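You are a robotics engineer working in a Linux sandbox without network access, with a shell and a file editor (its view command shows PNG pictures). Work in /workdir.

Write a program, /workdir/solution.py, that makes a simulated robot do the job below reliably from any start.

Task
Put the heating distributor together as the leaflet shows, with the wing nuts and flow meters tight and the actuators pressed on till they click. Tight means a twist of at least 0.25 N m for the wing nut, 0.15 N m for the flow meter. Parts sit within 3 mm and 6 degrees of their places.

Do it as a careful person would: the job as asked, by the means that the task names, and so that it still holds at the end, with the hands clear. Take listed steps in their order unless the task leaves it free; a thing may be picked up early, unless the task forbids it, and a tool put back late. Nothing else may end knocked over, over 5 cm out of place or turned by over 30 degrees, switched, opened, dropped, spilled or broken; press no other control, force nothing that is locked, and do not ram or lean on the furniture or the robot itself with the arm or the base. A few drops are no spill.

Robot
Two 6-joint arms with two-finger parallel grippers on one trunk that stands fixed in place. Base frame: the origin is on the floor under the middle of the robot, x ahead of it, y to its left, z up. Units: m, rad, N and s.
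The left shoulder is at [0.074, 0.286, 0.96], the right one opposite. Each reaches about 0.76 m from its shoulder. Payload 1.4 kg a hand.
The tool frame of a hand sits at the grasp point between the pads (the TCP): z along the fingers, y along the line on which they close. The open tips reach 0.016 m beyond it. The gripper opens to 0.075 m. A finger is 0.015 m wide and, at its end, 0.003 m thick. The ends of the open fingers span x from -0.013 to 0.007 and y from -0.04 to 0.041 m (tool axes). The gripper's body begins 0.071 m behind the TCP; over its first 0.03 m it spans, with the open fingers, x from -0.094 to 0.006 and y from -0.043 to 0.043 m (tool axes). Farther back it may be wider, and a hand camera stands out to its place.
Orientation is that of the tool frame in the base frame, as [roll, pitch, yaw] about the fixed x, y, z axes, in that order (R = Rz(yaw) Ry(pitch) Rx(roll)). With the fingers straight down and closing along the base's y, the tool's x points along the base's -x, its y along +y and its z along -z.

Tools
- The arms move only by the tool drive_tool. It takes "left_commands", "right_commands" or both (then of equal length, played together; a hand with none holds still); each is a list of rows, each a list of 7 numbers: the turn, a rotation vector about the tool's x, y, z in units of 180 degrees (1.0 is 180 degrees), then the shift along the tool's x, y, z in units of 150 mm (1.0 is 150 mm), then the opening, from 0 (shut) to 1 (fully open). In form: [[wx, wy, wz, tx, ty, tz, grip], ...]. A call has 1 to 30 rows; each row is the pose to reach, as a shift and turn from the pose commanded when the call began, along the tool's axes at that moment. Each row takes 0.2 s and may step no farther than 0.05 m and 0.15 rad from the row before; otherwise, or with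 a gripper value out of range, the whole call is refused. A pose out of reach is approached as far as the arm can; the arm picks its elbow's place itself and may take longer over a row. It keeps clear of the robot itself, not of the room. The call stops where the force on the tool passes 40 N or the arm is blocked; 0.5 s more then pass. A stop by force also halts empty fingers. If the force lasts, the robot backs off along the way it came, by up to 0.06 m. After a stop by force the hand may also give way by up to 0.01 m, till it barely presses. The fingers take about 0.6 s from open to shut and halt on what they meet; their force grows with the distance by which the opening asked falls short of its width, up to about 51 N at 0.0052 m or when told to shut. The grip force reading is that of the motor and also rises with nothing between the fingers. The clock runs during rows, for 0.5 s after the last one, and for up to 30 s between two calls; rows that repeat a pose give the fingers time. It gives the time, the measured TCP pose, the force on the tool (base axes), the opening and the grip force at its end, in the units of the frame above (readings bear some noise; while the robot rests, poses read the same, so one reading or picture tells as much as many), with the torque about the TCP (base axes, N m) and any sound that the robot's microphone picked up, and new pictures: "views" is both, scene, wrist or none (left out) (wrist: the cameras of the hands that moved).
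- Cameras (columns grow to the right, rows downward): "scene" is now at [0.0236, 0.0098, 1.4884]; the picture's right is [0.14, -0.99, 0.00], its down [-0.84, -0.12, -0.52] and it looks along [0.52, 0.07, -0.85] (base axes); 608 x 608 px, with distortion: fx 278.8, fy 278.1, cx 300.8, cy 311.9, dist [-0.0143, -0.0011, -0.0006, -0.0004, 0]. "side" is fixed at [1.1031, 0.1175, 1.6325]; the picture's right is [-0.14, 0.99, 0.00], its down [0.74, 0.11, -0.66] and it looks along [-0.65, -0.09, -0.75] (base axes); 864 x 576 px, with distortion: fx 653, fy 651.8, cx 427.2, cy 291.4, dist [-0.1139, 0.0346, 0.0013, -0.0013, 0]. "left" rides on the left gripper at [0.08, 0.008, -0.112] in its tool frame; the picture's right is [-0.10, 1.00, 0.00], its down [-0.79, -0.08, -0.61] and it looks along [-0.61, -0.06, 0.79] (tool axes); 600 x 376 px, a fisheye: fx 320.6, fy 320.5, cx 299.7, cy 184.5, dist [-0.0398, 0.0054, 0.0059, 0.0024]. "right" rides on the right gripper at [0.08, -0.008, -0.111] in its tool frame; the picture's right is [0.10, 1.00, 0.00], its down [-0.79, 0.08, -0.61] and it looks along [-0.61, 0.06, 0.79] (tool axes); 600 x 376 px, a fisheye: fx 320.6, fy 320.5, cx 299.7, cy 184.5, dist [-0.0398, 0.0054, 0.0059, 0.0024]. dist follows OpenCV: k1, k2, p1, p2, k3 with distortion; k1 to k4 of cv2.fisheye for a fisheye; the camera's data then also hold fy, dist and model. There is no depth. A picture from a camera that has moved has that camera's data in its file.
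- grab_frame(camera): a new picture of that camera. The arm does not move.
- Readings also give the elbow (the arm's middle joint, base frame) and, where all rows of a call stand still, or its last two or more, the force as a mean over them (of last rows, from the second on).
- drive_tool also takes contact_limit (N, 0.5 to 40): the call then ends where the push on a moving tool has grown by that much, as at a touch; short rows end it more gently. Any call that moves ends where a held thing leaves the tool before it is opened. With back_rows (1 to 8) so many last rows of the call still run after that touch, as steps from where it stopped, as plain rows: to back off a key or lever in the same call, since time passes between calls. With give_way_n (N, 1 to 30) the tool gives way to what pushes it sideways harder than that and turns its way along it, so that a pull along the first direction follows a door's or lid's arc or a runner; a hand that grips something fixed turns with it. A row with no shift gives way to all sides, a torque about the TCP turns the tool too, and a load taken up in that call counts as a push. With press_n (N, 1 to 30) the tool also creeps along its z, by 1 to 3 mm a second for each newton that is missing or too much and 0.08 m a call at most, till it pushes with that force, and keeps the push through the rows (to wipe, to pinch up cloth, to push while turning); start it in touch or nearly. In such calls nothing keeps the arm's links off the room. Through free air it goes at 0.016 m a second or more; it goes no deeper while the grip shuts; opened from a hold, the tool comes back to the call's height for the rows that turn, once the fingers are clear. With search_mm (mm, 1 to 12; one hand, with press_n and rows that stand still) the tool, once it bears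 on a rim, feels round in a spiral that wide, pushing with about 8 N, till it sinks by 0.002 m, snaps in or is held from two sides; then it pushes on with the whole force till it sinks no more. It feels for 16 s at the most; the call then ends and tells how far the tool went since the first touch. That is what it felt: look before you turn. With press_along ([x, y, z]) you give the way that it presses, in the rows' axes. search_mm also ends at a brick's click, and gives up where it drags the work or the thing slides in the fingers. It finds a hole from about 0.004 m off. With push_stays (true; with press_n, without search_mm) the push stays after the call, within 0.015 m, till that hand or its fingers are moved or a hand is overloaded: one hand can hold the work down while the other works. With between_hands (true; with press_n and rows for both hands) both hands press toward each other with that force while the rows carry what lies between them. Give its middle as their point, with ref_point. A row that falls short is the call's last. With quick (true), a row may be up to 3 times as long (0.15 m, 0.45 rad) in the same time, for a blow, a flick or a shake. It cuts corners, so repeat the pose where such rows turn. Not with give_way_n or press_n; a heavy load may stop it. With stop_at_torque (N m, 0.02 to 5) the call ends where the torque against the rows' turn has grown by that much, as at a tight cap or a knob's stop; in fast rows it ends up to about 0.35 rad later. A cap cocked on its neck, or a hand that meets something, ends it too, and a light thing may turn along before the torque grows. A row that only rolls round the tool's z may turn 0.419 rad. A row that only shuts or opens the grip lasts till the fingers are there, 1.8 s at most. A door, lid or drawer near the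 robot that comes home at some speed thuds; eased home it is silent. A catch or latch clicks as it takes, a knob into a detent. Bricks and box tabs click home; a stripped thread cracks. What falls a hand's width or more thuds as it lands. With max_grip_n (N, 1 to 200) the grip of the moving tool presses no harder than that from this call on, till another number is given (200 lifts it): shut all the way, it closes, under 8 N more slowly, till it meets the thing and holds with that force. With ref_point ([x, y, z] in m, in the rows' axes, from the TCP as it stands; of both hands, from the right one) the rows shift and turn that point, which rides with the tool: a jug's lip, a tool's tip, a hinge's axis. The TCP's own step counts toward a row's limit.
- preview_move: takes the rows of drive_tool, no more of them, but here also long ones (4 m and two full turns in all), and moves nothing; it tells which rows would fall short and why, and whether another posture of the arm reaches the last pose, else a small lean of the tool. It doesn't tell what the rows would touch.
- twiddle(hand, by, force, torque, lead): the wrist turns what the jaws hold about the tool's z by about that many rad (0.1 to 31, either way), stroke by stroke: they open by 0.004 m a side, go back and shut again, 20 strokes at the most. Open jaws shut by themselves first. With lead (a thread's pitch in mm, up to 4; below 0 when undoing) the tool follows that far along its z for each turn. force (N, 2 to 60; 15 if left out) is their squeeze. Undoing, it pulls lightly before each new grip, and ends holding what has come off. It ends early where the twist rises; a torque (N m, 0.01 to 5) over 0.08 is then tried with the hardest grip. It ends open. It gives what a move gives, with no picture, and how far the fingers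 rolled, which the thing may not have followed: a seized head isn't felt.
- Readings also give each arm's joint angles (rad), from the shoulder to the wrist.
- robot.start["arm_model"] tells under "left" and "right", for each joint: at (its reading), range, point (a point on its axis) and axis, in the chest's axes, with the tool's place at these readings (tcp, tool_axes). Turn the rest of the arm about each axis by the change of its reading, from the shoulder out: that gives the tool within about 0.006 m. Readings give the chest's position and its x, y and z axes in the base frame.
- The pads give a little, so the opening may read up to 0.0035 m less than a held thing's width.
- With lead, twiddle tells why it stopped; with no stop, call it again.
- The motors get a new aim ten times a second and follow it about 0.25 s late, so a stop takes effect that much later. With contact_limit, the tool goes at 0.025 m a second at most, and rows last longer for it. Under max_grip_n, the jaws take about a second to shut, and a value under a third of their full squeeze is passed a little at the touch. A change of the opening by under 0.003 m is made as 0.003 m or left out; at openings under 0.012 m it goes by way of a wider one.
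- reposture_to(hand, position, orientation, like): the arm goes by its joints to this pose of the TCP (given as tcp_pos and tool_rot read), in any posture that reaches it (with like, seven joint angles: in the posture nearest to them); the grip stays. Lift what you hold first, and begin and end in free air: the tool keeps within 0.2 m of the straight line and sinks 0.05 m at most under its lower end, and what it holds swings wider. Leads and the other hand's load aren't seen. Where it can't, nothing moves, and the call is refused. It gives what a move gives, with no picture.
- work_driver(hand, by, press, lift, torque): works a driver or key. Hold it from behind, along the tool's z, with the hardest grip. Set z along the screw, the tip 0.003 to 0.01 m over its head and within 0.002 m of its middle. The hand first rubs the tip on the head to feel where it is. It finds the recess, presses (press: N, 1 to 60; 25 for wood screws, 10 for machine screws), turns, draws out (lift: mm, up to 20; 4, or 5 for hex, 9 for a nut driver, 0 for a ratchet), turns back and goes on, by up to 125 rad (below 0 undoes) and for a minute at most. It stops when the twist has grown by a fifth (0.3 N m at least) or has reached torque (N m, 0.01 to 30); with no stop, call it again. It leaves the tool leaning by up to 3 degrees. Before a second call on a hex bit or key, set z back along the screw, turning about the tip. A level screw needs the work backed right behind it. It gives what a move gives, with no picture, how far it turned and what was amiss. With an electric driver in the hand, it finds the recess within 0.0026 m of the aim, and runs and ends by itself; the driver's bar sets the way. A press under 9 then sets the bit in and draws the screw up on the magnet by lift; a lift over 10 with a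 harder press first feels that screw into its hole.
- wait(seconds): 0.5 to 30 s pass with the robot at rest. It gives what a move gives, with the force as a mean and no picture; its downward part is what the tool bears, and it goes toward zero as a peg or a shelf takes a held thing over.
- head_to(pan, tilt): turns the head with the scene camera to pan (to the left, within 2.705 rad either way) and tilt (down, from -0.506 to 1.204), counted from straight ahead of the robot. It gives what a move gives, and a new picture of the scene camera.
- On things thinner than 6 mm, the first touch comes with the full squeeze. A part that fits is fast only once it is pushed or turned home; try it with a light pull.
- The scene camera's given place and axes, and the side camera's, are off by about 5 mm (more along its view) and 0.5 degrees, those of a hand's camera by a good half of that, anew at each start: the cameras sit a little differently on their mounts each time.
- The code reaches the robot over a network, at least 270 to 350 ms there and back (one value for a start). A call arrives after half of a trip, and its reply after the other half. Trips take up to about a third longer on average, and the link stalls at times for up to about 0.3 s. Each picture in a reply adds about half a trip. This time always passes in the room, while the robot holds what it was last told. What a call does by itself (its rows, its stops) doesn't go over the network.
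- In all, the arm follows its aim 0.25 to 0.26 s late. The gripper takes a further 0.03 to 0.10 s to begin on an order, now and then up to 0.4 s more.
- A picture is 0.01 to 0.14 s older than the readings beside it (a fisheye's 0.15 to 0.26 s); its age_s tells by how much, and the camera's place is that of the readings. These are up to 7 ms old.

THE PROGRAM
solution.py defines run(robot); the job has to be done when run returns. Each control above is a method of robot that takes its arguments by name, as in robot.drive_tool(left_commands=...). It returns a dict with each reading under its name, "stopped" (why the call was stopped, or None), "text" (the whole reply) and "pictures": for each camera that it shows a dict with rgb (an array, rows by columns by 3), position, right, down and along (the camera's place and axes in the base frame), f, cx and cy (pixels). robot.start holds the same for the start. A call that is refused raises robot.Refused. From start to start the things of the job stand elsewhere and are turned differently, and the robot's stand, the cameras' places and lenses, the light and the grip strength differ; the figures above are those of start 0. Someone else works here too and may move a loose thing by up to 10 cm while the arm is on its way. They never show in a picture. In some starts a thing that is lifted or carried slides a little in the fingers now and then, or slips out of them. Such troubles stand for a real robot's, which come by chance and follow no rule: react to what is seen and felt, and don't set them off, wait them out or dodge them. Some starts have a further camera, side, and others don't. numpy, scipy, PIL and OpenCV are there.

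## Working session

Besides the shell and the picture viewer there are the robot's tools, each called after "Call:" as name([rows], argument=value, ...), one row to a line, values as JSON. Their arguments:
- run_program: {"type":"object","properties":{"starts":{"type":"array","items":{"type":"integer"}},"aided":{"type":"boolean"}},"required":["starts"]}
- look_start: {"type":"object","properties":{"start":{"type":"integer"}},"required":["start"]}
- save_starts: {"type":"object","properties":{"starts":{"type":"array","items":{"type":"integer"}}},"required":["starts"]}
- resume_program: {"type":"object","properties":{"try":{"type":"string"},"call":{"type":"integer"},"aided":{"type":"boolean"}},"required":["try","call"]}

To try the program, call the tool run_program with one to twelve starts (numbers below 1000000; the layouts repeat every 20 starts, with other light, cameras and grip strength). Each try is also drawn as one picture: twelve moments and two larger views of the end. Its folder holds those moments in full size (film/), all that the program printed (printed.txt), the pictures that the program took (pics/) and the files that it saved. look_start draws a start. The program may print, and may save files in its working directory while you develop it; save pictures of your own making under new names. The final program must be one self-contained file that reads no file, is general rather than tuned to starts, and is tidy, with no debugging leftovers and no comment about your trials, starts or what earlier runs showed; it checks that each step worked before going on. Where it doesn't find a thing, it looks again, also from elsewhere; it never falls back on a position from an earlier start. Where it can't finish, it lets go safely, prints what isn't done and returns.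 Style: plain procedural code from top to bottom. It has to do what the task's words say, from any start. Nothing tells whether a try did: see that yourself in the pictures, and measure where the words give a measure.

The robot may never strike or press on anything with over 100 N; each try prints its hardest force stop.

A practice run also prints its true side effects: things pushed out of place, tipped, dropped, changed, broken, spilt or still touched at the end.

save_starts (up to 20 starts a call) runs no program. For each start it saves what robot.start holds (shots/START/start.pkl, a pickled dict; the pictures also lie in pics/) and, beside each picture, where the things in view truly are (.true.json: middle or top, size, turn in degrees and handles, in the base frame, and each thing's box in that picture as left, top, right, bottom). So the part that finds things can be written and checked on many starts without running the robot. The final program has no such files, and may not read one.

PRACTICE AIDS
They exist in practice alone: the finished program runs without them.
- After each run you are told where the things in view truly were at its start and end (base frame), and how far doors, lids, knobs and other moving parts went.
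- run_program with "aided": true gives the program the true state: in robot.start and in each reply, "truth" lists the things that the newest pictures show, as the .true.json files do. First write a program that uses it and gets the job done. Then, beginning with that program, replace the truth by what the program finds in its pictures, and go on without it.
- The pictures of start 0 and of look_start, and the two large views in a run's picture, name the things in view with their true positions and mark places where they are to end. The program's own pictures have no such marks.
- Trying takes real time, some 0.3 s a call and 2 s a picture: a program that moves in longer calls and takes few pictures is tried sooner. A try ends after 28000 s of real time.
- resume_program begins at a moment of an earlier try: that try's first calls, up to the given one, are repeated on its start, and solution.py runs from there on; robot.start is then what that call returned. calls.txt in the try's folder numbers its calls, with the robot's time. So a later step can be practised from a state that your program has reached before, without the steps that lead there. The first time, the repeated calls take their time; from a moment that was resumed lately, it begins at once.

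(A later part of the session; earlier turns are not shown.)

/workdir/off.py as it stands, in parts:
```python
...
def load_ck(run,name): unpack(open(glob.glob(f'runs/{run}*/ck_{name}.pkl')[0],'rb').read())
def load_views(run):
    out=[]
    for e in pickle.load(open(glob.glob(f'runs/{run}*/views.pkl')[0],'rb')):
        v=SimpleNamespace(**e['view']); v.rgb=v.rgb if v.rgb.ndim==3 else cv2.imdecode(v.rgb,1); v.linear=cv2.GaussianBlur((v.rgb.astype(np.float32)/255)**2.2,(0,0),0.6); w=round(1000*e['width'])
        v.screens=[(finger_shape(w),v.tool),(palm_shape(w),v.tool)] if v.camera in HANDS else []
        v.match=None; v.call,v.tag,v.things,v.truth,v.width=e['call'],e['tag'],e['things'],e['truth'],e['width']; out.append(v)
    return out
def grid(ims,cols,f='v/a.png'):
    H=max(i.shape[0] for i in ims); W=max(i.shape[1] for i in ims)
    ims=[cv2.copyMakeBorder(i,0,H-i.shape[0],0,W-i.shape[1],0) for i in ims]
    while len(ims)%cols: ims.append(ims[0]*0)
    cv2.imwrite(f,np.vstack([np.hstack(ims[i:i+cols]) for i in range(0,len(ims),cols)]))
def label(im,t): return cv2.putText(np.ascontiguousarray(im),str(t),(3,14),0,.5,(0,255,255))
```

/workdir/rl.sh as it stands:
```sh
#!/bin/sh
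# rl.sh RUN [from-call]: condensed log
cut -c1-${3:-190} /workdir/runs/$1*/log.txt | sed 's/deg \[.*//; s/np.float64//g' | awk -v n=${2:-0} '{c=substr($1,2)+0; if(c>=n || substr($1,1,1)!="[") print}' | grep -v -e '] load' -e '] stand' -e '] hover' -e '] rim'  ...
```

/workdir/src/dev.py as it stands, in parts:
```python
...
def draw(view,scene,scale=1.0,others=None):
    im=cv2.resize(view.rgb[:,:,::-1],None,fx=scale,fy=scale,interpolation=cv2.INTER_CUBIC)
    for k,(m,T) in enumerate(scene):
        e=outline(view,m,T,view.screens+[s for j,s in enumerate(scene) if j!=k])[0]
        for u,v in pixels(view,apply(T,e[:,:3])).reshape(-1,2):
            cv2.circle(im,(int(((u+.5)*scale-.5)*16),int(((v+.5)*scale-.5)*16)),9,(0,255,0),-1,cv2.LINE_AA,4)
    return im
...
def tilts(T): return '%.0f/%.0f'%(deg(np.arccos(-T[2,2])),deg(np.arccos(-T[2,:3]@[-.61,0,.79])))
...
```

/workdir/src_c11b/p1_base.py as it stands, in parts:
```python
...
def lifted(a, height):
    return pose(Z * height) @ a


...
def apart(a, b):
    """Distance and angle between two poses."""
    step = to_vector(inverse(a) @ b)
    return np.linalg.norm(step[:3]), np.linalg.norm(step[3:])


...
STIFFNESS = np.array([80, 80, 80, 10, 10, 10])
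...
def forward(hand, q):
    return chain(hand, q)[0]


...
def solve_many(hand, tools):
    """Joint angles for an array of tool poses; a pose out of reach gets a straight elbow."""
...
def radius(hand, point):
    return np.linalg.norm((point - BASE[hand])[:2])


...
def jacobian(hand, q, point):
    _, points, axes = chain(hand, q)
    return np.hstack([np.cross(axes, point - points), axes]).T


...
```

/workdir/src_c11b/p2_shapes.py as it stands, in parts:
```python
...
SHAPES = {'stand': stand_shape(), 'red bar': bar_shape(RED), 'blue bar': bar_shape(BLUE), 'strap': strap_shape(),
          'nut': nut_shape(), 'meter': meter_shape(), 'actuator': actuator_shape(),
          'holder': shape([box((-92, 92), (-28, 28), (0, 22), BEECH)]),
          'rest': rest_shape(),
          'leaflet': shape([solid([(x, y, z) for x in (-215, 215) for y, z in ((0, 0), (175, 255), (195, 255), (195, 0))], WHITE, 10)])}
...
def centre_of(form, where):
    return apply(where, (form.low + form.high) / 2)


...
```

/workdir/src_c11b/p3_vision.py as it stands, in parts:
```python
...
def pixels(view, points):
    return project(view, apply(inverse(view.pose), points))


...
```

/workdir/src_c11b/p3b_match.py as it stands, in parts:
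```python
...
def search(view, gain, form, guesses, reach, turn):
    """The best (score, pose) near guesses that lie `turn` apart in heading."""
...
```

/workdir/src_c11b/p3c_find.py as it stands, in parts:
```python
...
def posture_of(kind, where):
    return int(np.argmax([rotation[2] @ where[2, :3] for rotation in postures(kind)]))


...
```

```bash
cd /workdir && sed -n '/^def nut_shape/,/^def meter/p' src/p2_shapes.py; cat > picks.py <<'E'
import glob,re,sys
kind=sys.argv[1]
for f in sorted(sum([glob.glob(f'runs/{r}*/log.txt') for r in sys.argv[2:]],[])):
    cur=None
    for l in open(f):
        if re.search(r'\] (plan|aside) ',l):
            cur=None
            if re.search(r'\] (plan|aside) '+kind,l): cur=[f.split('/')[1][2:].replace('_start',':'),l.split()[0][1:],re.sub(r'\[[^]]*\] [\d.]+$','',l.split(kind)[1].strip()).replace('  ',' ')]
        elif cur:
            if 'track' in l: tr=l.split('shown')[1].split()[1]
            if 'at grasp' in l: cur+=['p'+tr,l.split('at grasp')[1].split('mm')[0].strip()]
            if '] closed' in l: cur.append(' '.join(l.split()[3:5]))
            if 'left the tool' in l: cur.append('LEFT')
            if 'SETBACK' in l or '] laid' in l or 'PECK' in l:
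                print(*cur,'=>',l.split('] ',1)[1].strip()[:28] if 'SETBACK' in l else 'ok'+(' '+l.split(',')[-1].strip() if 'laid' in l else '')); cur=None
E
python3 picks.py nut 045 046 | cut -c1-170 | grep -v ' 1 0.016' | sed 's/SETBACK the//' | head -100
```

```text
def nut_shape():
    """Like the other small parts: origin in the middle of the underside, axis along z. Wings along x."""
    outline = [(7, 2.3), (17.3, 7.8), (20.7, 16.5), (17.7, 21.2), (12, 20.2), (6, 9.5)]
    wings = [solid([(side * x, y, z) for x, z in outline for y in (-2.1, 2.1)], STEEL, 1.2) for side in (-1, 1)]
    return shape([rod([(8.2, 0), (8.2, 9.2)], STEEL, pitch=1.5)] + wings)


def meter_shape():
5:35 248 right 3 0.041 [0. 8. 8.] 0.0 45/83 -> 45/83  p0 [ 0.2  0.3 -1.6] 0.0408 26.0 => ok 90)
5:35 281 left 2 0.041 [ 2. 8. 17.] 0.0 15/23 -> 48/85  p3 [-0.4  0.1 -0.9] 0.0396 30.1 => ok 0)
5:35 463 left 3 0.041 [ 0. 10. 12.] 0.0 15/53 -> 15/53  p0 [ 0.  -0.5 -0.6] 0.0408 29.6 => ok 90)
5:35 487 left 2 0.041 [-3. 8. 17.] 0.0 36/4 -> 42/79  p4 [-0.2 -0.1  0.1] 0.018 31.0 =>  fingers missed t
5:35 501 left 3 0.041 [ 0. 10. 7.] 0.0 20/58 -> 20/58  p2 [-0.3  0.3 -0.3] 0.0408 30.0 => ok 118)
5:35 524 left 2 0.041 [-0. 13. 16.] -0.0 50/88 -> 39/4  p2 [-0.   0.4 -0.3] 0.0394 30.3 => ok 0)
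6:201 193 right 2 0.041 [-0. 10. 18.] 25/63 -> 36/4  p0 [ 0.2 -0.2 -1.9] 0.0405 26.5 => ok 0)
6:201 337 right 2 0.041 [-0. 7. 22.] 50/88 -> 26/12  =>  nut is not where
6:201 351 right 2 0.041 [-0. 9. 20.] 35/73 -> 26/12  p0 [-0.2  0.5 -1.5] 0.0405 26.5 => ok 0)
6:202 73 right True [ 0.6047 -0.2292 0.7483] p0 [-0.1  0.  -0.5] 0.0093 31.2 => ok 90)
6:202 595 right 3 0.041 [ 0. 9. 10.] 30/68 -> 30/68  p0 [-0.   0.4 -0.2] 0.0407 29.2 => ok 90)
6:202 619 right 2 0.041 [ 2. 8. 17.] 15/23 -> 48/85  p3 [0.3 0.  0.1] 0.0395 29.9 => ok 0)
6:202 766 right 3 0.041 [-3. 9. 10.] 30/68 -> 30/68  p4 [-0.9 -0.8  1.1] 0.0175 29.3 =>  fingers missed t
6:202 786 right 3 rough 0.009 [10. 12. 5.] 36/74 -> 36/74  p3 [-0.2 -0.3  0.8] 0.0095 32.3 => ok 90)
6:202 805 right 2 0.041 [ 2. 8. 17.] 15/23 -> 48/85  p3 [-0.4 -0.3  0.2] 0.0397 29.1 => ok 0)
6:205 114 left False [0.4547 0.0108 0.7483] p0 [ 0.2 -0.1 -1. ] 0.0139 26.8 =>  fingers missed t
6:205 133 left False [ 0.5153 -0.0119 0.7517] p2 [ 0.  -0.4 -1. ] 0.0382 27.9 => ok 118)
6:205 303 right 3 0.041 [ 0. 9. 10.] 30/68 -> 30/68  p0 [-0.6  0.1 -0.1] 0.0408 25.9 => ok 90)
6:205 328 left 2 0.041 [ 3. 8. 18.] 20/18 -> 43/80  p3 [ 0.1  0.3 -2.1] 0.0398 28.2 LEFT =>  nut slipped from
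6:205 356 left 3 0.041 [-0. 11. 12.] 10/28 -> 10/28  p2 [-0.1 -0.5 -0.1] 0.0408 27.0 => ok 118)
6:205 372 left 2 0.041 [-0. 13. 16.] 50/88 -> 39/4  p2 [ 0.5 -0.2 -0. ] 0.0408 27.0 => ok 0)
6:205 838 right 3 0.041 [-0. 13. 12.] 30/68 -> 30/68  p2 [-0.1 -0.2 -0.5] 0.0408 26.4 => ok 118)
6:205 862 right 2 0.041 [-0. 13. 16.] 50/88 -> 39/4  p2 [-0.2 -0.2  0.7] 0.0408 26.9 => ok 0)
6:206 187 left 2 0.041 [ 0. 8. 16.] 10/28 -> 51/89  p0 [ 0.5 -0.1 -1.4] 0.0406 28.5 => ok 0)
6:206 331 right 2 0.041 [ 0. 8. 17.] 15/23 -> 46/84  p0 [ 0.1 -0.  -0.1] 0.0406 29.7 => ok 0)
6:207 269 right 2 0.041 [-0. 10. 18.] 25/63 -> 36/4  p0 [0.1 0.1 0.9] 0.0406 26.9 => ok 0)
6:208 244 right 2 0.041 [ 0. 8. 16.] 10/28 -> 51/89  p0 [0.1 0.4 0.6] 0.0406 26.3 => ok 0)
6:208 389 left 3 0.041 [ 0. 8. 14.] 5/33 -> 5/33  p0 [1.1 0.2 0.7] 0.0409 26.3 => ok 118)
6:208 418 right 2 0.041 [-0. 13. 16.] 50/88 -> 39/4  p2 [0.3 0.2 0.4] 0.0157 26.4 =>  fingers missed t
6:208 439 left 2 0.041 [-0. 13. 16.] 50/88 -> 39/4  p2 [-0.7 -0.2  0.1] 0.0406 31.0 => ok 0)
6:209 208 left 2 0.041 [-0. 9. 19.] 30/68 -> 31/7  p0 [-0.2  0.3 -0.1] 0.0406 29.7 => ok 0)
6:209 344 right 2 0.041 [-0. 8. 20.] 40/78 -> 36/4  p0 [-0.1  0.  -0.8] 0.0406 26.7 => ok 0)
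6:210 268 right 2 0.041 [-0. 10. 18.] 25/63 -> 36/4  p0 [ 0.5 -0.2 -1.5] 0.016 31.2 =>  fingers missed t
6:210 288 right 3 0.041 [-0. 11. 11.] 15/23 -> 15/23  p2 [-0.3  0.2 -2.4] 0.0409 26.1 => ok 118)
6:210 311 right 2 0.041 [-0. 13. 16.] 50/88 -> 39/4  =>  nut is not where
6:210 315 right 2 0.041 [-0. 13. 16.] 50/88 -> 39/4  p2 [-0.2 -0.2 -5.3] 0.0 38.2 =>  fingers missed t
6:210 335 right 2 0.041 [ 2. 8. 17.] 15/23 -> 48/85  p3 [ 1.  -0.5 -0.3] 0.0397 31.2 LEFT =>  nut slipped from
6:210 366 right 3 0.041 [ 0. 10. 9.] 25/13 -> 25/13  p2 [ 0.3 -0.4 -2.6] 0.0407 30.6 => ok 118)
6:210 396 right 2 0.041 [-0. 13. 16.] 50/88 -> 39/4  =>  nut is not where
6:210 417 right 2 0.041 [-0. 13. 16.] 50/88 -> 39/4  p2 [ 11.3  -6.6 -14.5] 0.0 40.3 =>  fingers missed t
6:210 447 right 2 0.041 [-0. 13. 16.] 50/88 -> 39/4  p2 [ 10.   -3.  -14.5] 0.0002 0.0 =>  fingers missed t
6:210 477 right 3 0.041 [-0. 12. 10.] 20/58 -> 20/58  p2 [-0.5 -0.6 -1.3] 0.0407 31.1 => ok 118)
6:210 509 right 2 0.041 [-0. 13. 16.] 50/88 -> 39/4  p2 [-0.  -0.6  0.1] 0.0388 31.2 => ok 0)
6:210 681 right 3 rough 0.013 [ 8. 12. 2.] 54/91 -> 54/92  =>  nut is not where
6:210 691 right 3 rough 0.025 [ 5. 13. 14.] 44/82 -> 44/82  p0 [-0.3 -0.3  1.2] 0.0137 27.6 => ok 118)
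6:210 713 right 2 0.041 [-0. 13. 16.] 50/88 -> 39/4  =>  right arm was st
6:210 721 left 2 0.041 [-0. 13. 16.] 50/88 -> 39/4  p2 [-0.2 -0.1 -1.4] 0.039 30.4 => ok 0)
6:211 216 right 2 0.041 [ 0. 8. 16.] 10/28 -> 51/89  p0 [-0.3  0.3  0.5] LEFT 0.0 0.1 =>  fingers missed t
6:211 238 right 2 0.041 [ 3. 8. 18.] 18/20 -> 43/80  p3 [ 0.1 -0.   0.7] 0.0393 26.8 LEFT =>  nut slipped from
6:211 310 right 3 rough 0.013 [ 1. 20. -0.] 14/38 -> 14/38  =>  nut is not where
6:211 315 right 3 rough 0.037 [ 6. 11. 14.] 26/63 -> 25/62  p3 [-0.5 -0.   0.2] 0.0132 31.1 => ok 90)
6:211 334 left 2 0.041 [ 2. 8. 20.] 40/78 -> 36/6  p3 [ 0.1  0.1 -0.9] 0.0396 25.6 LEFT =>  nut slipped from
6:216 275 right 2 0.041 [-0. 10. 18.] 25/63 -> 36/4  p0 [ 0.   0.5 -0.9] 0.0408 26.5 => ok 0)
6:216 472 right 2 0.041 [-2. 8. 20.] 40/78 -> 36/6  p4 [-0.4  0.3 -0.1] LEFT 0.0151 28.2 =>  fingers missed t
6:216 486 right 2 0.016 [ 6. -0. 18.] 40/78 -> 40/78  p1 [0.9 0.2 0.2] 0.0156 57.4 => ok 0)
6:217 197 right 2 0.041 [ 0. 8. 17.] 15/23 -> 46/84  p0 [ 0.5  0.1 -0.5] 0.0399 26.4 => ok 0)
6:217 363 right 2 0.041 [ 0. 8. 17.] 15/23 -> 46/84  p0 [ 0.  -0.4 -0.6] 0.0409 26.7 => ok 0)
6:218 225 right 2 0.041 [ 0. 8. 16.] 10/28 -> 51/89  p0 [-0.2 -0.1 -1.4] 0.0406 27.3 => ok 0)
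6:218 367 right 3 0.041 [ 0. 10. 12.] 15/53 -> 15/53  p0 [-0.2 -0.4 -0.9] 0.0406 26.9 => ok 90)
6:218 388 left 2 0.041 [ 2. 8. 20.] 40/78 -> 36/6  p3 [ 0.4  0.  -0.7] 0.0398 27.1 => ok 0)
```

```bash
cd /workdir && cat > nutv.py <<'E'
import sys; exec(open("off.py").read())
ims=[]
for a in sys.argv[1:]:
    run,c0,c1=a.split(':'); V=[v for v in load_views('046_start'+run) if int(c0)<=v.call<=int(c1) and v.tag=='locate']
    for v in V[-1:]:
        k,P=min([(k,P) for k,P in v.things if k=='nut'],key=lambda e:np.linalg.norm(e[1][:3,3]-v.tool[:3,3]))
        u=pixels(v,P[:3,3][None])[0]; t=min([t for t in v.truth or [] if t['name']=='wing nut'],key=lambda t:np.linalg.norm(t['centre']-P[:3,3]),default={})
        print(a,v.call,posture_of('nut',P),centre_of(SHAPES['nut'],P).round(3),t.get('centre'),t.get('yaw'),t.get('tilt'))
        for sc in([],[(SHAPES[k],P)]):
            im=draw(v,sc,2); x,y=int(np.clip(u[0]*2-150,0,900)),int(np.clip(u[1]*2-130,0,500)); ims.append(label(im[y:y+240,x:x+300],a))
grid(ims,4)
E
python3 nutv.py 211:216:233 210:268:285 205:114:130 208:418:434 210:311:313 210:315:332 210:417:444 210:447:474
```

```text
211:216:233 228 0 [ 0.394 -0.004  0.751] [0.395, -0.008, 0.748] 88.0 90
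210:268:285 281 0 [ 0.348 -0.205  0.748] [0.346, -0.205, 0.748] -72.0 90
205:114:130 125 0 [0.474 0.185 0.749] [0.474, 0.187, 0.748] 38.0 90
208:418:434 430 2 [0.422 0.18  0.747] [0.422, 0.18, 0.747] -30.0 118
210:311:313 313 2 [ 0.34  -0.182  0.747] [0.34, -0.181, 0.747] 0.0 118
210:315:332 325 2 [ 0.339 -0.181  0.747] [0.34, -0.181, 0.747] 0.0 118
210:417:444 435 2 [ 0.333 -0.141  0.748] [0.335, -0.143, 0.747] -1.0 118
210:447:474 465 2 [ 0.334 -0.141  0.747] [0.335, -0.143, 0.747] -1.0 118
```

View /workdir/v/a.png

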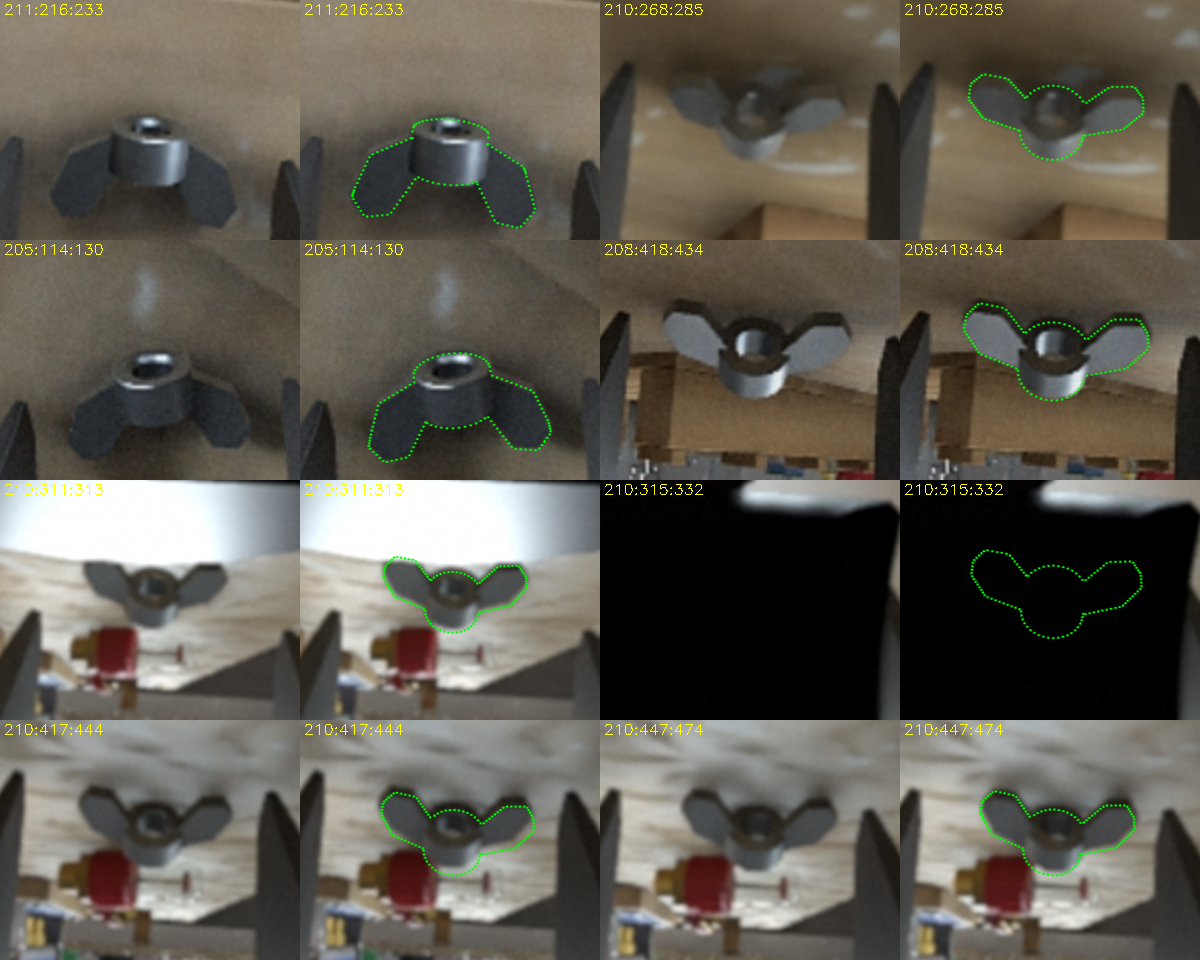

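```bash
cd /workdir && ./rl.sh 046_start202 2385 165 | awk -F'[[ ]' '$2<2452' | grep -v -e likeness -e track| cut -c1-165 | head -32; echo; ./rl.sh 046_start216 1555 165 | awk -F'[[ ]' '$2<1705' | grep -e PRESS -e PLACED -e SETB -e '>>' -e DONE -e plan -e PECK| cut -c1-165 | head -40; grep -h -B1 'heard: snap' runs/04[56]*/log.txt | grep -v -e '--' -e heard | cut -d' ' -f3-4 | sort | uniq -c
```

```text
[2388 t4816] at grasp [-0.3 -0.4  0.1] mm [-0.1 -0.3 -0. ] deg
[2389 t4818] closed 0.039 39.5 ([0.1, 0.4, -0.1], [0.02, 0.06, 0.07])
[2395 t4836]   lower 1 3.5 [-1.2, -0.3, 4.9]
[2398 t4841] laid ([0.4, -0.182, 0.766], -90.0, 0)
[2400 t4848] locate actuator 0.83 0.87 115 1 [ 0.6 -2.2 -0.7] mm [-0.   0.1 -0.4] deg
[2400 t4848] plan actuator left 1  0.04 [ 0.  5. 39.]  40/78 -> 40/77 [0.6124 0.1661 0.8249] 6.1
[2411 t4876] at grasp [ 0.1  0.2 -2.2] mm [ 0.1  0.2 -0.1] deg
[2412 t4878] closed 0.039 39.1 ([-3.5, 3.5, -0.4], [-0.06, -0.04, -0.03])
[2416 t4887] bar [-0.1  0.   0.1] mm [ 0. -0. -0.] deg
[2420 t4893] bar [-0.1 -0.   0.1] mm [ 0.  0. -0.] deg
[2424 t4900]   lower 1.5 -1.6 [-0.5, 0.2, 1.3]
[2425 t4900] PECK actuator 0 [-0. -0.] [-0.4  0.3] True -9.7 ('true', array([-0.4, -0.4, 28. ]), (-33.0, 1))
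[2429 t4906] bar [-0.5 -0.1  0.3] mm [-0.  -0.  -0.1] deg
[2429 t4906] PLACED actuator 0.87 0.26 73 [0.  0.1 0.2] [-0.2  0.2  1.5] ([0.612, 0.163, 0.852], -33.0, 0)
[2431 t4909] bar [ 0.  -0.2  0. ] mm [-0.  0.  0.] deg
[2435 t4917] PRESS 4 [ 4.  -0.5  2.5] mm [-0.3 -1.3  0. ] 
[2436 t4917]    >> drive_tool {} stopped in row 6 (left hand): the arm was blocked (hand on something outside); the commanded pose is now the measured one | stops so
[2439 t4925] SETBACK the actuator does not click
[2442 t4930] bar [ 0.1  0.  -0. ] mm [0. 0. 0.] deg
[2447 t4939] PRESS 4 [3.2 0.5 2.2] mm [ 0.  -0.7  0.2] 
[2448 t4941] PRESS 12 [ 1.8  0.9 -3.1] mm [-0.  -0.6  0.3] 
[2449 t4941]    >> drive_tool {} stopped in row 6 (left hand): the arm was blocked (hand on something outside); the commanded pose is now the measured one | stops so

[1585 t3734] PECK actuator 0 [-0. -0.] [0.  0.5] True -10.6 ('true', array([-0.2,  0.5, 28. ]), (178.0, 1))
[1589 t3740] PLACED actuator 0.94 0.20 60 [ 0.7 -0.8  0.2] [-0.2 -0.2  0.2] ([0.688, 0.075, 0.852], 178.0, 0)
[1594 t3751] PRESS 4 [ 0.9  0.5 -0.9] mm [ 0.1 -0.1  0.3] 
[1595 t3751]    >> drive_tool {} stopped in row 6 (left hand): the arm was blocked (hand on something outside); the commanded pose is now the measured one | stops so
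[1598 t3758] SETBACK the actuator does not click
[1603 t3768] PRESS 4 [-0.1 -1.2 -2.3] mm [-0.1 -0.1 -0.2] 
[1604 t3770] PRESS 12 [-5.2  1.4 -5.6] mm [ 0.7  1.6 -0.2] 
[1605 t3770]    >> drive_tool {} stopped in row 7 (left hand): the arm was blocked (hand on something outside); the commanded pose is now the measured one | heard: s
[1608 t3777] DONE actuator ([0.688, 0.075, 0.851], 178.0, 0)
[1608 t3777] plan actuator right 2  0.04 [-0.  6. 38.]  45/83 -> 45/8 [ 0.43 -0.1   0.74] 15.2
[1633 t3837] plan actuator left 1  0.04 [ 0.  6. 38.]  50/88 -> 50/88 [0.6918 0.1258 0.8285] 10.7
[1656 t3887] PECK actuator 0 [-0. -0.] [-0.2  0.3] True -11.3 ('true', array([ 0.1, -0.2, 28. ]), (-171.0, 1))
[1660 t3892] PLACED actuator 0.80 0.16 60 [-0.2 -1.1 -0.4] [-0.1  0.4  0.5] ([0.693, 0.125, 0.852], -172.0, 0)
[1665 t3904] PRESS 4 [ 0.   0.6 -1.4] mm [ 0.2 -0.1  0.1] 
[1666 t3904]    >> drive_tool {} stopped in row 6 (left hand): the arm was blocked (hand on something outside); the commanded pose is now the measured one | stops so
[1669 t3911] SETBACK the actuator does not click
[1679 t3929] PRESS 4 [ 0.1 -0.  -0.4] mm [0.  0.1 0.2] 
[1680 t3929]    >> drive_tool {} stopped in row 6 (left hand): the arm was blocked (hand on something outside); the commanded pose is now the measured one | stops so
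[1683 t3936] SETBACK the actuator does not click
[1689 t3947] PRESS 4 [-0.1 -0.6 -1.3] mm [-0.1 -0.  -0.4] 
[1690 t3949] PRESS 12 [-6.5  3.2 -4.6] mm [0.7 2.1 0.4] 
[1691 t3949]    >> drive_tool {} stopped in row 7 (left hand): the arm was blocked (hand on something outside); the commanded pose is now the measured one | heard: s
[1694 t3957] DONE actuator ([0.693, 0.125, 0.851], -174.0, 0)
[1694 t3957] plan actuator right 2 rough 0.053 [ 5.  8. 26.]  24/62 -> 24/62 [ 0.4827 -0.0069  0.7601] 21.0
      6 PRESS 12
     15 PRESS 18
      6 PRESS 23
```

```bash
cd /workdir && sed -n '/^def begin/,$p' src/p1_base.py; grep -h 'blocked' runs/04[2-6]*/log.txt | cut -c1-420 | head -2; grep -c blocked runs/04[2-6]*/log.txt | grep -v ':0'
```

```text
def begin(robot):
    S.robot, S.reply, S.things, S.arm, S.balance = robot, robot.start, [], {}, {}
    S.random, S.head, S.blanks, S.snapped = np.random.default_rng(0), np.eye(4), [], False
    for hand in HANDS:
        S.arm[hand] = SimpleNamespace(offset=np.zeros(6), base=np.eye(4), mount=np.eye(4), side=np.zeros(6),
                                      lag=FRICTION.copy(), aim=None, width=0.075, load=None, hold=None, taken=None,
                                      weight=0.0, squeeze=200, gripped=0.0, view=None, target=None, failures=[])
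        take_over(hand)


def jacobian(hand, q, point):
    _, points, axes = chain(hand, q)
    return np.hstack([np.cross(axes, point - points), axes]).T


def readings(hand):
    """The motors' angles, refined by the steadier reading of the tool's pose."""
    q = SIGN[hand] * (np.array(S.reply[hand + '_joint angles'])[[0, 1, 3, 4, 5, 6]] - [0, 0, 0, 0, np.pi / 2, 0])
    tool, weight = as_read(hand, q), np.repeat([8.0, 1.5], 3)
    turn = Rotation.from_euler('xyz', S.reply[hand + '_tool_rot']) * Rotation.from_matrix(tool[:3, :3].T)
    miss = weight * np.r_[S.reply[hand + '_tcp_pos'] - tool[:3, 3], turn.as_rotvec()]
    effect = weight[:, None] * jacobian(hand, q, forward(hand, q)[:3, 3])
    return q + np.linalg.solve(effect.T @ effect + 0.2 * np.eye(6), effect.T @ miss)


def joints(hand):
    q = readings(hand)
    return q + offsets(hand, q) - BACKLASH * S.arm[hand].side


def tool_pose(hand):
    return forward(hand, joints(hand))


def opening(hand):
    return S.reply[hand + '_opening']


def take_over(hand):
    """Command the pose that the arm has, so that its aim is known again."""
    S.arm[hand].aim = readings(hand)
    tool = as_read(hand, S.arm[hand].aim)
    try:
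        S.reply = S.robot.reposture_to(hand=hand, position=tool[:3, 3].tolist(), like=list(S.reply[hand + '_joint angles']),
                                       orientation=Rotation.from_matrix(tool[:3, :3]).as_euler('xyz').tolist())
    except S.robot.Refused:
        pass


def drive(hand, aims, width=None, **options):
    """Send motor aims as rows. Returns whether all of them were played."""
    arm = S.arm[hand]
    steps = [] if width is None or abs(width - arm.width) < 0.001 else [arm.aim]
    arm.width = arm.width if width is None else float(np.clip(width, 0, 0.075))
    for before, after in zip([arm.aim] + list(aims), aims):
        distance, angle = apart(forward(hand, before), forward(hand, after))
        count = int(max(distance / 0.04, angle / 0.125, np.abs(after - before).max() / 0.2)) + 1
        steps += list(np.linspace(before, after, count + 1)[1:])
    for first in range(0, len(steps), 30):
        part, start = steps[first:first + 30], inverse(forward(hand, arm.aim))
        rows = [np.r_[to_vector(start @ forward(hand, q))[[3, 4, 5, 0, 1, 2]], arm.width] for q in part]
        rows = np.array(rows) / [np.pi, np.pi, np.pi, 0.15, 0.15, 0.15, 0.075]
        S.reply = S.robot.drive_tool(**{hand + '_commands': rows.tolist()}, **options)
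        arm.aim = part[-1]
        done = not S.reply['stopped'] and 'out of reach' not in S.reply['text']
        S.snapped |= 'snap' in S.reply['text'] or 'click' in S.reply['text']
        slipped = 'left the tool' in (S.reply['stopped'] or '')
        if not done:
            take_over(hand)
        if arm.load and not arm.width and (slipped or opening(hand) < 0.003):
            lost, arm.load, arm.weight = arm.load, None, 0
            lose(lost, tool_pose(hand) @ arm.hold)
            raise Setback('the %s slipped from the fingers' % lost.kind)
        if not done:
            return False
    return True


def aim_for(hand, q, lead, push=0.0):
    """The aim that brings the joints to `q` from the side `lead`, bearing the load and pushing down (per joint, in N)."""
    arm, tool = S.arm[hand], forward(hand, q)
    aim = q - offsets(hand, q) + arm.lag.mean(0) + lead * (arm.lag[1] - arm.lag[0]) / 2
    aim += BACKLASH * np.where(lead == 0, arm.side, lead) - push * jacobian(hand, q, tool[:3, 3])[2] / STIFFNESS
    if arm.weight:
        aim += arm.weight * jacobian(hand, q, apply(tool @ arm.hold, BAR_CENTRE))[2] / STIFFNESS
    return np.clip(aim, LOW + 0.01, HIGH - 0.01)


def follow(hand, path, width=None, free=True, push=0.0, pushing=False):
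    """Move through joint positions, one row each. A free move teaches how far the joints lag.

    A push builds up over the first rows, unless the hand is pushing already.
    """
    arm = S.arm[hand]
    before = readings(hand)
    start = last = joints(hand)
    lead, side, aims = np.zeros(6), arm.side, []
    for q in path:
        moving = np.abs(q - last) > 0.0011
        lead, last = np.where(moving, np.sign(q - last), lead), np.where(moving, q, last)
        aims += [] if aims or pushing else [aim_for(hand, start, 0.7 * lead)]
        aims.append(aim_for(hand, q, lead, push * (1 if pushing else min(1, len(aims) / min(len(path), 4)))))
    done = drive(hand, aims + aims[-1:], width)
    moved = readings(hand) - before
    arm.side = np.where(np.abs(np.array(path) - start).max(0) > 0.03, lead, np.clip(side + moved / BACKLASH, -1, 1))
    if free and done:
        miss = np.clip(path[-1] - joints(hand), -0.02, 0.02)
        arm.lag = np.clip(arm.lag + 0.4 * miss * [lead < 0, lead > 0], FRICTION - 0.02, FRICTION + 0.02)
    return done


def straight(hand, start, goal, stride=0.01):
    """Joint positions along a straight line of the tool, or None."""
    distance, angle = apart(start, goal)
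    count = int(max(distance / stride, angle / (6 * stride))) + 1
    step = to_vector(inverse(start) @ goal)
    path = [solve_joints(hand, start @ from_vector(step * k / count)) for k in range(1, count + 1)]
    return None if any(q is None for q in path) else path


def shift(hand, goal, stride=0.01, **options):
    path = straight(hand, tool_pose(hand), goal, stride)
    if path is None:
        raise failure(hand, 'the %s arm cannot go straight to its goal' % hand)
    return follow(hand, path, **options)


def settle(hand, goal, point, way, within, slop=(0.004, 0.03)):
    """Bring a point of the tool frame onto the line along `way` through its goal.

    The last millimetres are left to the wrist, which sticks least. `slop` is the error along the line and the
    angle that may remain.
    """
    across = np.eye(3) - np.outer(way, way)
    for attempt in range(7):
        q = joints(hand)
        tool = forward(hand, q)
        miss = apply(goal, point) - apply(tool, point)
        rough = abs(miss @ way) > slop[0] or apart(tool, goal)[1] > slop[1] or np.linalg.norm(across @ miss) > 0.005
        if rough and attempt < 3:
            shift(hand, goal, 0.005)
        elif np.linalg.norm(across @ miss) > within:
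            effect = across @ jacobian(hand, q, apply(tool, point))[:3, 3:5]
            q[3:5] += np.linalg.solve(effect.T @ effect + 1e-4 * np.eye(2), effect.T @ miss)
            follow(hand, [q])
        else:
            break


def set_jaws(hand, width, force=200):
    """Open or shut the fingers, with the joints slack."""
    drive(hand, [aim_for(hand, joints(hand), np.zeros(6))] * 2, width, max_grip_n=force)


[150 t401]    >> drive_tool {} stopped in row 30 (left hand): the arm was blocked; the commanded pose is now the measured one | stops so far: 1
[869 t2384]    >> drive_tool {} stopped in row 5 (right hand): the arm was blocked (hand on something outside); the commanded pose is now the measured one | heard: snap / stops so far: 1
runs/043_start4/log.txt:1
runs/046_start201/log.txt:3
runs/046_start202/log.txt:12
runs/046_start207/log.txt:1
runs/046_start216/log.txt:16
runs/046_start218/log.txt:1
```

```bash
cd /workdir && grep -n -E '^(STIFFNESS|FRICTION|BACKLASH|LINKS|LOW|HIGH)' src/p1_base.py | cut -c1-200; python3 - <<'E'
import glob,re
for f in sorted(glob.glob('runs/04[2-6]*/log.txt')):
    out=[];pos=''
    for l in open(f):
        if 'PLACED actuator' in l: out.append('\n    '+l.split('([')[1].split(']')[0][:12]+':')
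        if '] PRESS' in l: out.append(l.split()[3]+'(%s)'%l.split('[')[2].split(']')[0].split()[2])
        if 'blocked' in l and out: out.append('B'+l.split('row ')[1].split()[0])
        if 'heard: snap' in l: out.append('SNAP')
    if re.search('046|045',f): print(f[5:17],' '.join(out)[:520])
E
sed -n 2436,2437p runs/046_start202/calls.txt | cut -c1-900
```

```text
101:LOW = np.array([-2.5, -1.535, 0.33, -1.535, -1.535, -2.059])
102:HIGH = np.array([2.5, 2.059, 3.054, 1.535, 1.535, 2.059])
104:LINKS = np.array([[0.02, 0, 0], [0, 0, 0.264], [-0.06, 0, 0.245], [0, 0, 0.074], [0, 0, 0], [0.044, 0, 0.1663]])
105:FRICTION = np.array([[-4.8, -24, -20, -15, -13.7, -12], [3.4, 17, 14, 14, 12.7, 10]]) / 1000
106:STIFFNESS = np.array([80, 80, 80, 10, 10, 10])
108:BACKLASH = np.array([0.0029, 0.001, 0.0004, 0.0008, 0.0023, 0.0008])
045_start24/ 
045_start35/ 
    0.556, 0.22,: 4(0.5) 12(-1.) 18(-1.4) SNAP 23(-5.9) 
    0.541, 0.172: 4(0.7) 12(-1.1) 18(-1.6) SNAP 23(-3.2) 
    0.527, 0.124: 4(0.3) 12(-0.9) 18(-1.5) SNAP 23(-3.1)
046_start201 
    0.568, -0.04: 4(-0.6) 12(-2.8) 18(-4.1) B5 SNAP 
    0.561, 0.01,: 4(-1.5) 12(-3.7) 18(-6.2) B6 SNAP 
    0.555, 0.06,: 4(-0.4) 12(-3.2) 18(-5.6) B6 SNAP
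046_start202 
    0.612, 0.163: 4(2.5) B6 4(2.2) 12(-3.1) B6 4(2.6) 12(-0.2) B6 4(1.4) B6 4(1.4) B6 4(0.3) B6 4(2.7) B6 4(2.) B6 4(1.1) B6 4(1.8) B6 4(1.3) B6 4(1.4) B6
046_start205 
    0.385, 0.311: 4(0.2) 12(-0.6) 18(-1.4) SNAP 23(-2.5) 
    0.385, 0.36,: 4(-0.) 12(-0.3) 18(-0.6) 23(-1.8) SNAP 28(-2.3) 
    0.385, 0.411: 4(0.1) 12(-0.9) 18(-1.3) SNAP 23(-2.2)
046_start206 
    0.478, 0.271: 4(-0.3) 12(-1.7) 18(-2.2) 23(-2.4) SNAP 28(-4.1) 
    0.481, 0.222: 4(-0.1) 12(-0.8) 18(-1.7) 23(-2.6) SNAP 28(-4.1) 
    0.485, 0.171: 4(-0.5) 12(-1.2) 18(-1.6) 23(-2.6) SNAP 28(-5.3)
046_start207 
046_start208 
    0.522, 0.045: 4(-1.) 12(-3.2) 18(-4.) SNAP 23(-6.9) 
    0.517, -0.00: 4(-0.8) 12(-3.3) SNAP 18(-6.4)
046_start209 
    0.485, 0.109: 4(0.7) 12(-1.) SNAP 18(-1.7) 
    0.485, 0.059: 4(0.6) 12(-0.6) 18(-1.) SNAP 23(-3.7) 
    0.485, 0.009: 4(0.6) 12(-0.9) 18(-2.6) SNAP 23(-7.7)
046_start210 
    0.437, 0.29,: 4(0.7) 12(0.8) 18(-0.) SNAP 23(-1.4) 
    0.438, 0.191: 4(0.7) 12(-0.2) SNAP 18(-1.1)
046_start211 
046_start216 
    0.688, 0.075: 4(-0.9) B6 4(-2.3) 12(-5.6) B7 SNAP 
    0.693, 0.125: 4(-1.4) B6 4(-0.4) B6 4(-1.3) 12(-4.6) B7 SNAP 
    0.698, 0.174: 4(1.) B6 4(0.3) B6 4(0.8) B6 4(-0.3) B6 4(-0.1) B6 4(-0.1) B6 4(-0.8) B6 4(-0.9) B6 4(0.4) B6 4(-1.) B6 4(0.4) B6
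046_start217 
    0.466, 0.237: 4(0.9) 12(0.2) SNAP 18(-1.7) 
    0.471, 0.187: 4(0.6) 12(0.3) 18(-1.) SNAP 23(-2.7) 
    0.475, 0.137: 4(1.) 12(-0.1) 18(-0.7) 23(-1.) SNAP 28(-3.9)
046_start218 
    0.561, 0.396: 4(-0.2) 12(-1.7) 18(-3.6) SNAP 23(-6.2) 
    0.543, 0.298: 4(-0.3) 12(-1.) 18(-2.2) 23(-2.4) SNAP 28(-4.5) 
    0.552, 0.347: 4(-0.4) 12(-2.1) 18(-2.2) SNAP 23(-6.1)
2436 4919.8 s drive_tool
2437 4920.9 s reposture_to
```

```bash
cd /workdir && cat > t_blk.py <<'E'
import sys; exec(open("off.py").read())
for run,ok,bad in (('201',18,23),('202',12,12),('205',28,0),('206',28,0),('208',23,0),('209',23,0),('216',12,12),('218',28,0),('217',28,0)):
    load_ck('046_start'+run,'cal'); seen=set()
    for v in load_views('046_start'+run):
        key=tuple((v.tool[:2,3]/.03).round())
        if v.tag=='press' and key not in seen:
            seen.add(key); h=v.camera; q=solve_many(h,lifted(v.tool,-.025)); T=forward(h,q); J=jacobian(h,q,T[:3,3]); out=[]
            for F in (ok,bad)[:1+bool(bad)]:
                dq=-F*J[2]/STIFFNESS; d,a=apart(T,forward(h,q+dq)); out.append('F%d: %3.0fmm %.2frad j%.2f'%(F,1000*d,a,abs(dq).max()))
            print(run,h[0],'r%.2f'%radius(h,T[:3,3]),tilts(T),*out)
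E
python3 t_blk.py | head -30
```

```text
Traceback (most recent call last):
  File "/workdir/t_blk.py", line 5, in <module>
    key=tuple((v.tool[:2,3]/.03).round())
               ^^^^^^
AttributeError: 'types.SimpleNamespace' object has no attribute 'tool'
```

```bash
cd /workdir && sed -i "s/^        key=tuple/        if v.tag!='press': continue\n        key=tuple/" t_blk.py && python3 t_blk.py | head -30
```

```text
201 r r0.57 40/78 F18: 138mm 0.42rad j0.22 F23: 174mm 0.54rad j0.28
201 l r0.58 40/78 F18: 137mm 0.42rad j0.22 F23: 172mm 0.54rad j0.28
201 l r0.54 35/72 F18: 119mm 0.37rad j0.18 F23: 150mm 0.48rad j0.23
202 l r0.56 46/84 F12: 107mm 0.31rad j0.17 F12: 107mm 0.31rad j0.17
202 l r0.56 45/82 F12: 100mm 0.30rad j0.15 F12: 100mm 0.30rad j0.15
205 l r0.33 5/42 F28:  54mm 0.12rad j0.11
205 l r0.34 5/43 F28:  56mm 0.13rad j0.11
205 l r0.35 6/43 F28:  59mm 0.14rad j0.12
206 l r0.43 10/48 F28:  82mm 0.22rad j0.14
206 l r0.43 10/48 F28:  84mm 0.22rad j0.14
206 l r0.45 15/53 F28:  97mm 0.30rad j0.15
208 l r0.52 30/67 F23: 132mm 0.42rad j0.19
208 l r0.55 35/73 F23: 152mm 0.49rad j0.24
209 l r0.47 20/58 F23: 102mm 0.32rad j0.13
209 l r0.49 25/62 F23: 116mm 0.37rad j0.14
209 l r0.51 30/68 F23: 136mm 0.43rad j0.19
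216 l r0.66 60/98 F12: 137mm 0.38rad j0.22 F12: 137mm 0.38rad j0.22
216 l r0.66 60/98 F12: 127mm 0.36rad j0.20 F12: 127mm 0.36rad j0.20
216 l r0.65 60/98 F12: 126mm 0.36rad j0.20 F12: 126mm 0.36rad j0.20
216 l r0.65 55/93 F12: 128mm 0.36rad j0.21 F12: 128mm 0.36rad j0.21
218 l r0.51 26/63 F28: 142mm 0.46rad j0.18
218 l r0.48 20/58 F28: 120mm 0.38rad j0.16
218 l r0.49 25/63 F28: 137mm 0.45rad j0.17
217 l r0.41 10/47 F28:  79mm 0.21rad j0.14
217 l r0.43 10/48 F28:  85mm 0.23rad j0.14
217 l r0.45 15/53 F28:  99mm 0.30rad j0.15
```

```bash
cd /workdir && grep -h -B2 blocked runs/046_start207/log.txt runs/046_start218/log.txt runs/043_start4/log.txt | cut -c1-200; ls runs/046_start202/film | tr '\n' ' '; grep -n "wrist_torque\|force(hand)" src/p8_screw.py | cut -c1-50; grep -h PRESS runs/046_start202/log.txt | head -5 | cut -c1-140;  grep -h PRESS runs/046_start201/log.txt runs/046_start208/log.txt runs/046_start218/log.txt | cut -c1-140 | head -30
```

```text
[550 t1408] track nut 0.68 0.49 81 shown 1.00 2 [ 3.1 -2.   0.4] mm [ 0.8  1.  -3.8] deg
[552 t1411] track nut 0.60 0.48 53 shown 1.00 2 [ 2.2 -2.3 -0.6] mm [ 1.4  1.7 -1.3] deg
[557 t1418]    >> drive_tool {} stopped in row 7 (right hand): the arm was blocked; the commanded pose is now the measured one | stops so far: 1
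--
[90 t227] at grasp [ 0.3 -0.7 -1.4] mm [-0.4 -0.2  0.1] deg
[91 t229] closed 0.0269 54.9 ([-4.2, -2.5, -0.3], [0.04, -0.1, 0.06])
[92 t229]    >> drive_tool {} stopped in row 10 (left hand): the arm was blocked; the commanded pose is now the measured one | stops so far: 1
--
[149 t401] hover [ -8.4   5.9 -25.2] mm [11.5  2.1 -2.2] deg ([0.589, 0.205, 0.855], -178.0, 12)
[149 t401] SETBACK the left arm cannot go straight to its goal
[150 t401]    >> drive_tool {} stopped in row 30 (left hand): the arm was blocked; the commanded pose is now the measured one | stops so far: 1
00_0s.png 01_81s.png 02_248s.png 03_488s.png 04_839s.png 05_1281s.png 06_1760s.png 07_2662s.png 08_3107s.png 09_3627s.png 10_4461s.png 11_5151s.png 109:            twists.append(S.reply[hand + '_wri
151:        say('PRESS', push, err(forward(hand, q
[2435 t4917] PRESS 4 [ 4.  -0.5  2.5] mm [-0.3 -1.3  0. ] deg [2.0, 0.2, 5.7] False
[2447 t4939] PRESS 4 [3.2 0.5 2.2] mm [ 0.  -0.7  0.2] deg [0.3, 1.2, 5.8] False
[2448 t4941] PRESS 12 [ 1.8  0.9 -3.1] mm [-0.  -0.6  0.3] deg [7.44, -1.66, 8.76] False
[2457 t4959] PRESS 4 [4.  0.4 2.6] mm [ 0.1 -0.9 -0.1] deg [-0.4, 0.5, 6.2] False
[2458 t4961] PRESS 12 [-1.5  0.7 -0.2] mm [ 0.2  0.5 -0.1] deg [3.32, -0.56, 10.33] False
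[866 t2380] PRESS 4 [-2.7 -0.2 -0.6] mm [0.  0.5 0.4] deg [-2.6, -2.0, 6.2] False
[867 t2382] PRESS 12 [-3.3  0.4 -2.8] mm [ 0.   0.9 -0.2] deg [-6.86, -3.6, 11.78] False
[868 t2384] PRESS 18 [-5.2 -1.1 -4.1] mm [-0.5  1.3 -0. ] deg [1.38, 1.21, 14.9] False
[940 t2549] PRESS 4 [-0.9  0.7 -1.5] mm [0.  0.2 0.1] deg [-3.5, 1.2, 4.7] False
[941 t2551] PRESS 12 [-3.1  1.9 -3.7] mm [0.4 0.8 0. ] deg [-3.98, 1.95, 8.25] False
[942 t2553] PRESS 18 [-3.5  2.1 -6.2] mm [ 0.7  1.4 -0. ] deg [-3.86, 2.17, 13.57] False
[1008 t2703] PRESS 4 [ 0.3 -0.7 -0.4] mm [-0.3 -0.3 -0. ] deg [3.7, -1.8, 5.8] False
[1009 t2705] PRESS 12 [-0.9 -0.1 -3.2] mm [ 0.1  0.5 -0. ] deg [-5.17, 1.96, 10.57] False
[1010 t2707] PRESS 18 [-3.9  1.4 -5.6] mm [ 0.2  0.7 -0. ] deg [2.91, -1.51, 15.36] False
[1133 t2814] PRESS 4 [-1.8  0.9 -1. ] mm [-0.   0.4 -0. ] deg [0.2, -0.2, 8.1] False
[1134 t2816] PRESS 12 [-2.4  0.9 -3.2] mm [0.7 0.5 0. ] deg [-5.6, 3.63, 10.7] False
[1135 t2818] PRESS 18 [-5.4  2.  -4. ] mm [ 0.7  1.4 -0.1] deg [0.05, -0.73, 13.18] False
[1136 t2820] PRESS 23 [-5.7  2.6 -6.9] mm [ 0.8  1.5 -0.1] deg [2.56, -2.55, 17.74] True
[1195 t2955] PRESS 4 [-0.9  0.9 -0.8] mm [0.  0.2 0.2] deg [-0.1, 0.6, 7.4] False
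[1196 t2957] PRESS 12 [-1.6  1.6 -3.3] mm [ 0.5  0.7 -0. ] deg [-5.76, 3.53, 11.38] False
[1197 t2959] PRESS 18 [-3.9  3.1 -6.4] mm [0.6 0.8 0. ] deg [2.46, -1.74, 16.09] True
[1042 t2650] PRESS 4 [-1.1 -0.  -0.2] mm [0.2 0.1 0.1] deg [5.1, 2.4, 7.3] False
[1043 t2652] PRESS 12 [-1.2 -0.7 -1.7] mm [-0.1  0.5 -0. ] deg [-6.56, -0.87, 10.39] False
[1044 t2654] PRESS 18 [-3.7 -1.2 -3.6] mm [-0.1  0.5 -0. ] deg [1.06, 0.66, 15.19] False
[1045 t2656] PRESS 23 [-4.4 -1.2 -6.2] mm [-0.3  1.6  0.1] deg [-4.08, 0.17, 21.92] True
[1120 t2834] PRESS 4 [-0.8 -0.3 -0.3] mm [-0.1  0.1 -0. ] deg [-1.5, -0.7, 6.6] False
[1121 t2836] PRESS 12 [-1.2 -0.3 -1. ] mm [-0.1  0.2 -0. ] deg [-2.24, -0.21, 8.79] False
[1122 t2838] PRESS 18 [-2.  -0.3 -2.2] mm [-0.1  0.6 -0. ] deg [-4.04, -0.07, 13.28] False
[1123 t2840] PRESS 23 [-2.3 -0.3 -2.4] mm [-0.1  0.7 -0. ] deg [0.29, -0.15, 15.97] False
[1124 t2842] PRESS 28 [-3.6 -0.3 -4.5] mm [-0.1  1.2 -0. ] deg [-1.54, -0.19, 19.3] True
[1206 t3025] PRESS 4 [-1.8  0.2 -0.4] mm [-0.2  0.2 -0.1] deg [-1.7, -0.7, 7.7] False
[1207 t3026] PRESS 12 [-2.4  0.1 -2.1] mm [-0.2  0.6  0. ] deg [-6.97, -0.39, 11.05] False
[1208 t3028] PRESS 18 [-2.9  0.1 -2.2] mm [-0.1  0.8  0.1] deg [-3.46, 0.01, 11.95] False
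[1209 t3030] PRESS 23 [-5.7 -0.2 -6.1] mm [-0.2  1.2  0.1] deg [2.35, -0.08, 19.47] True
```

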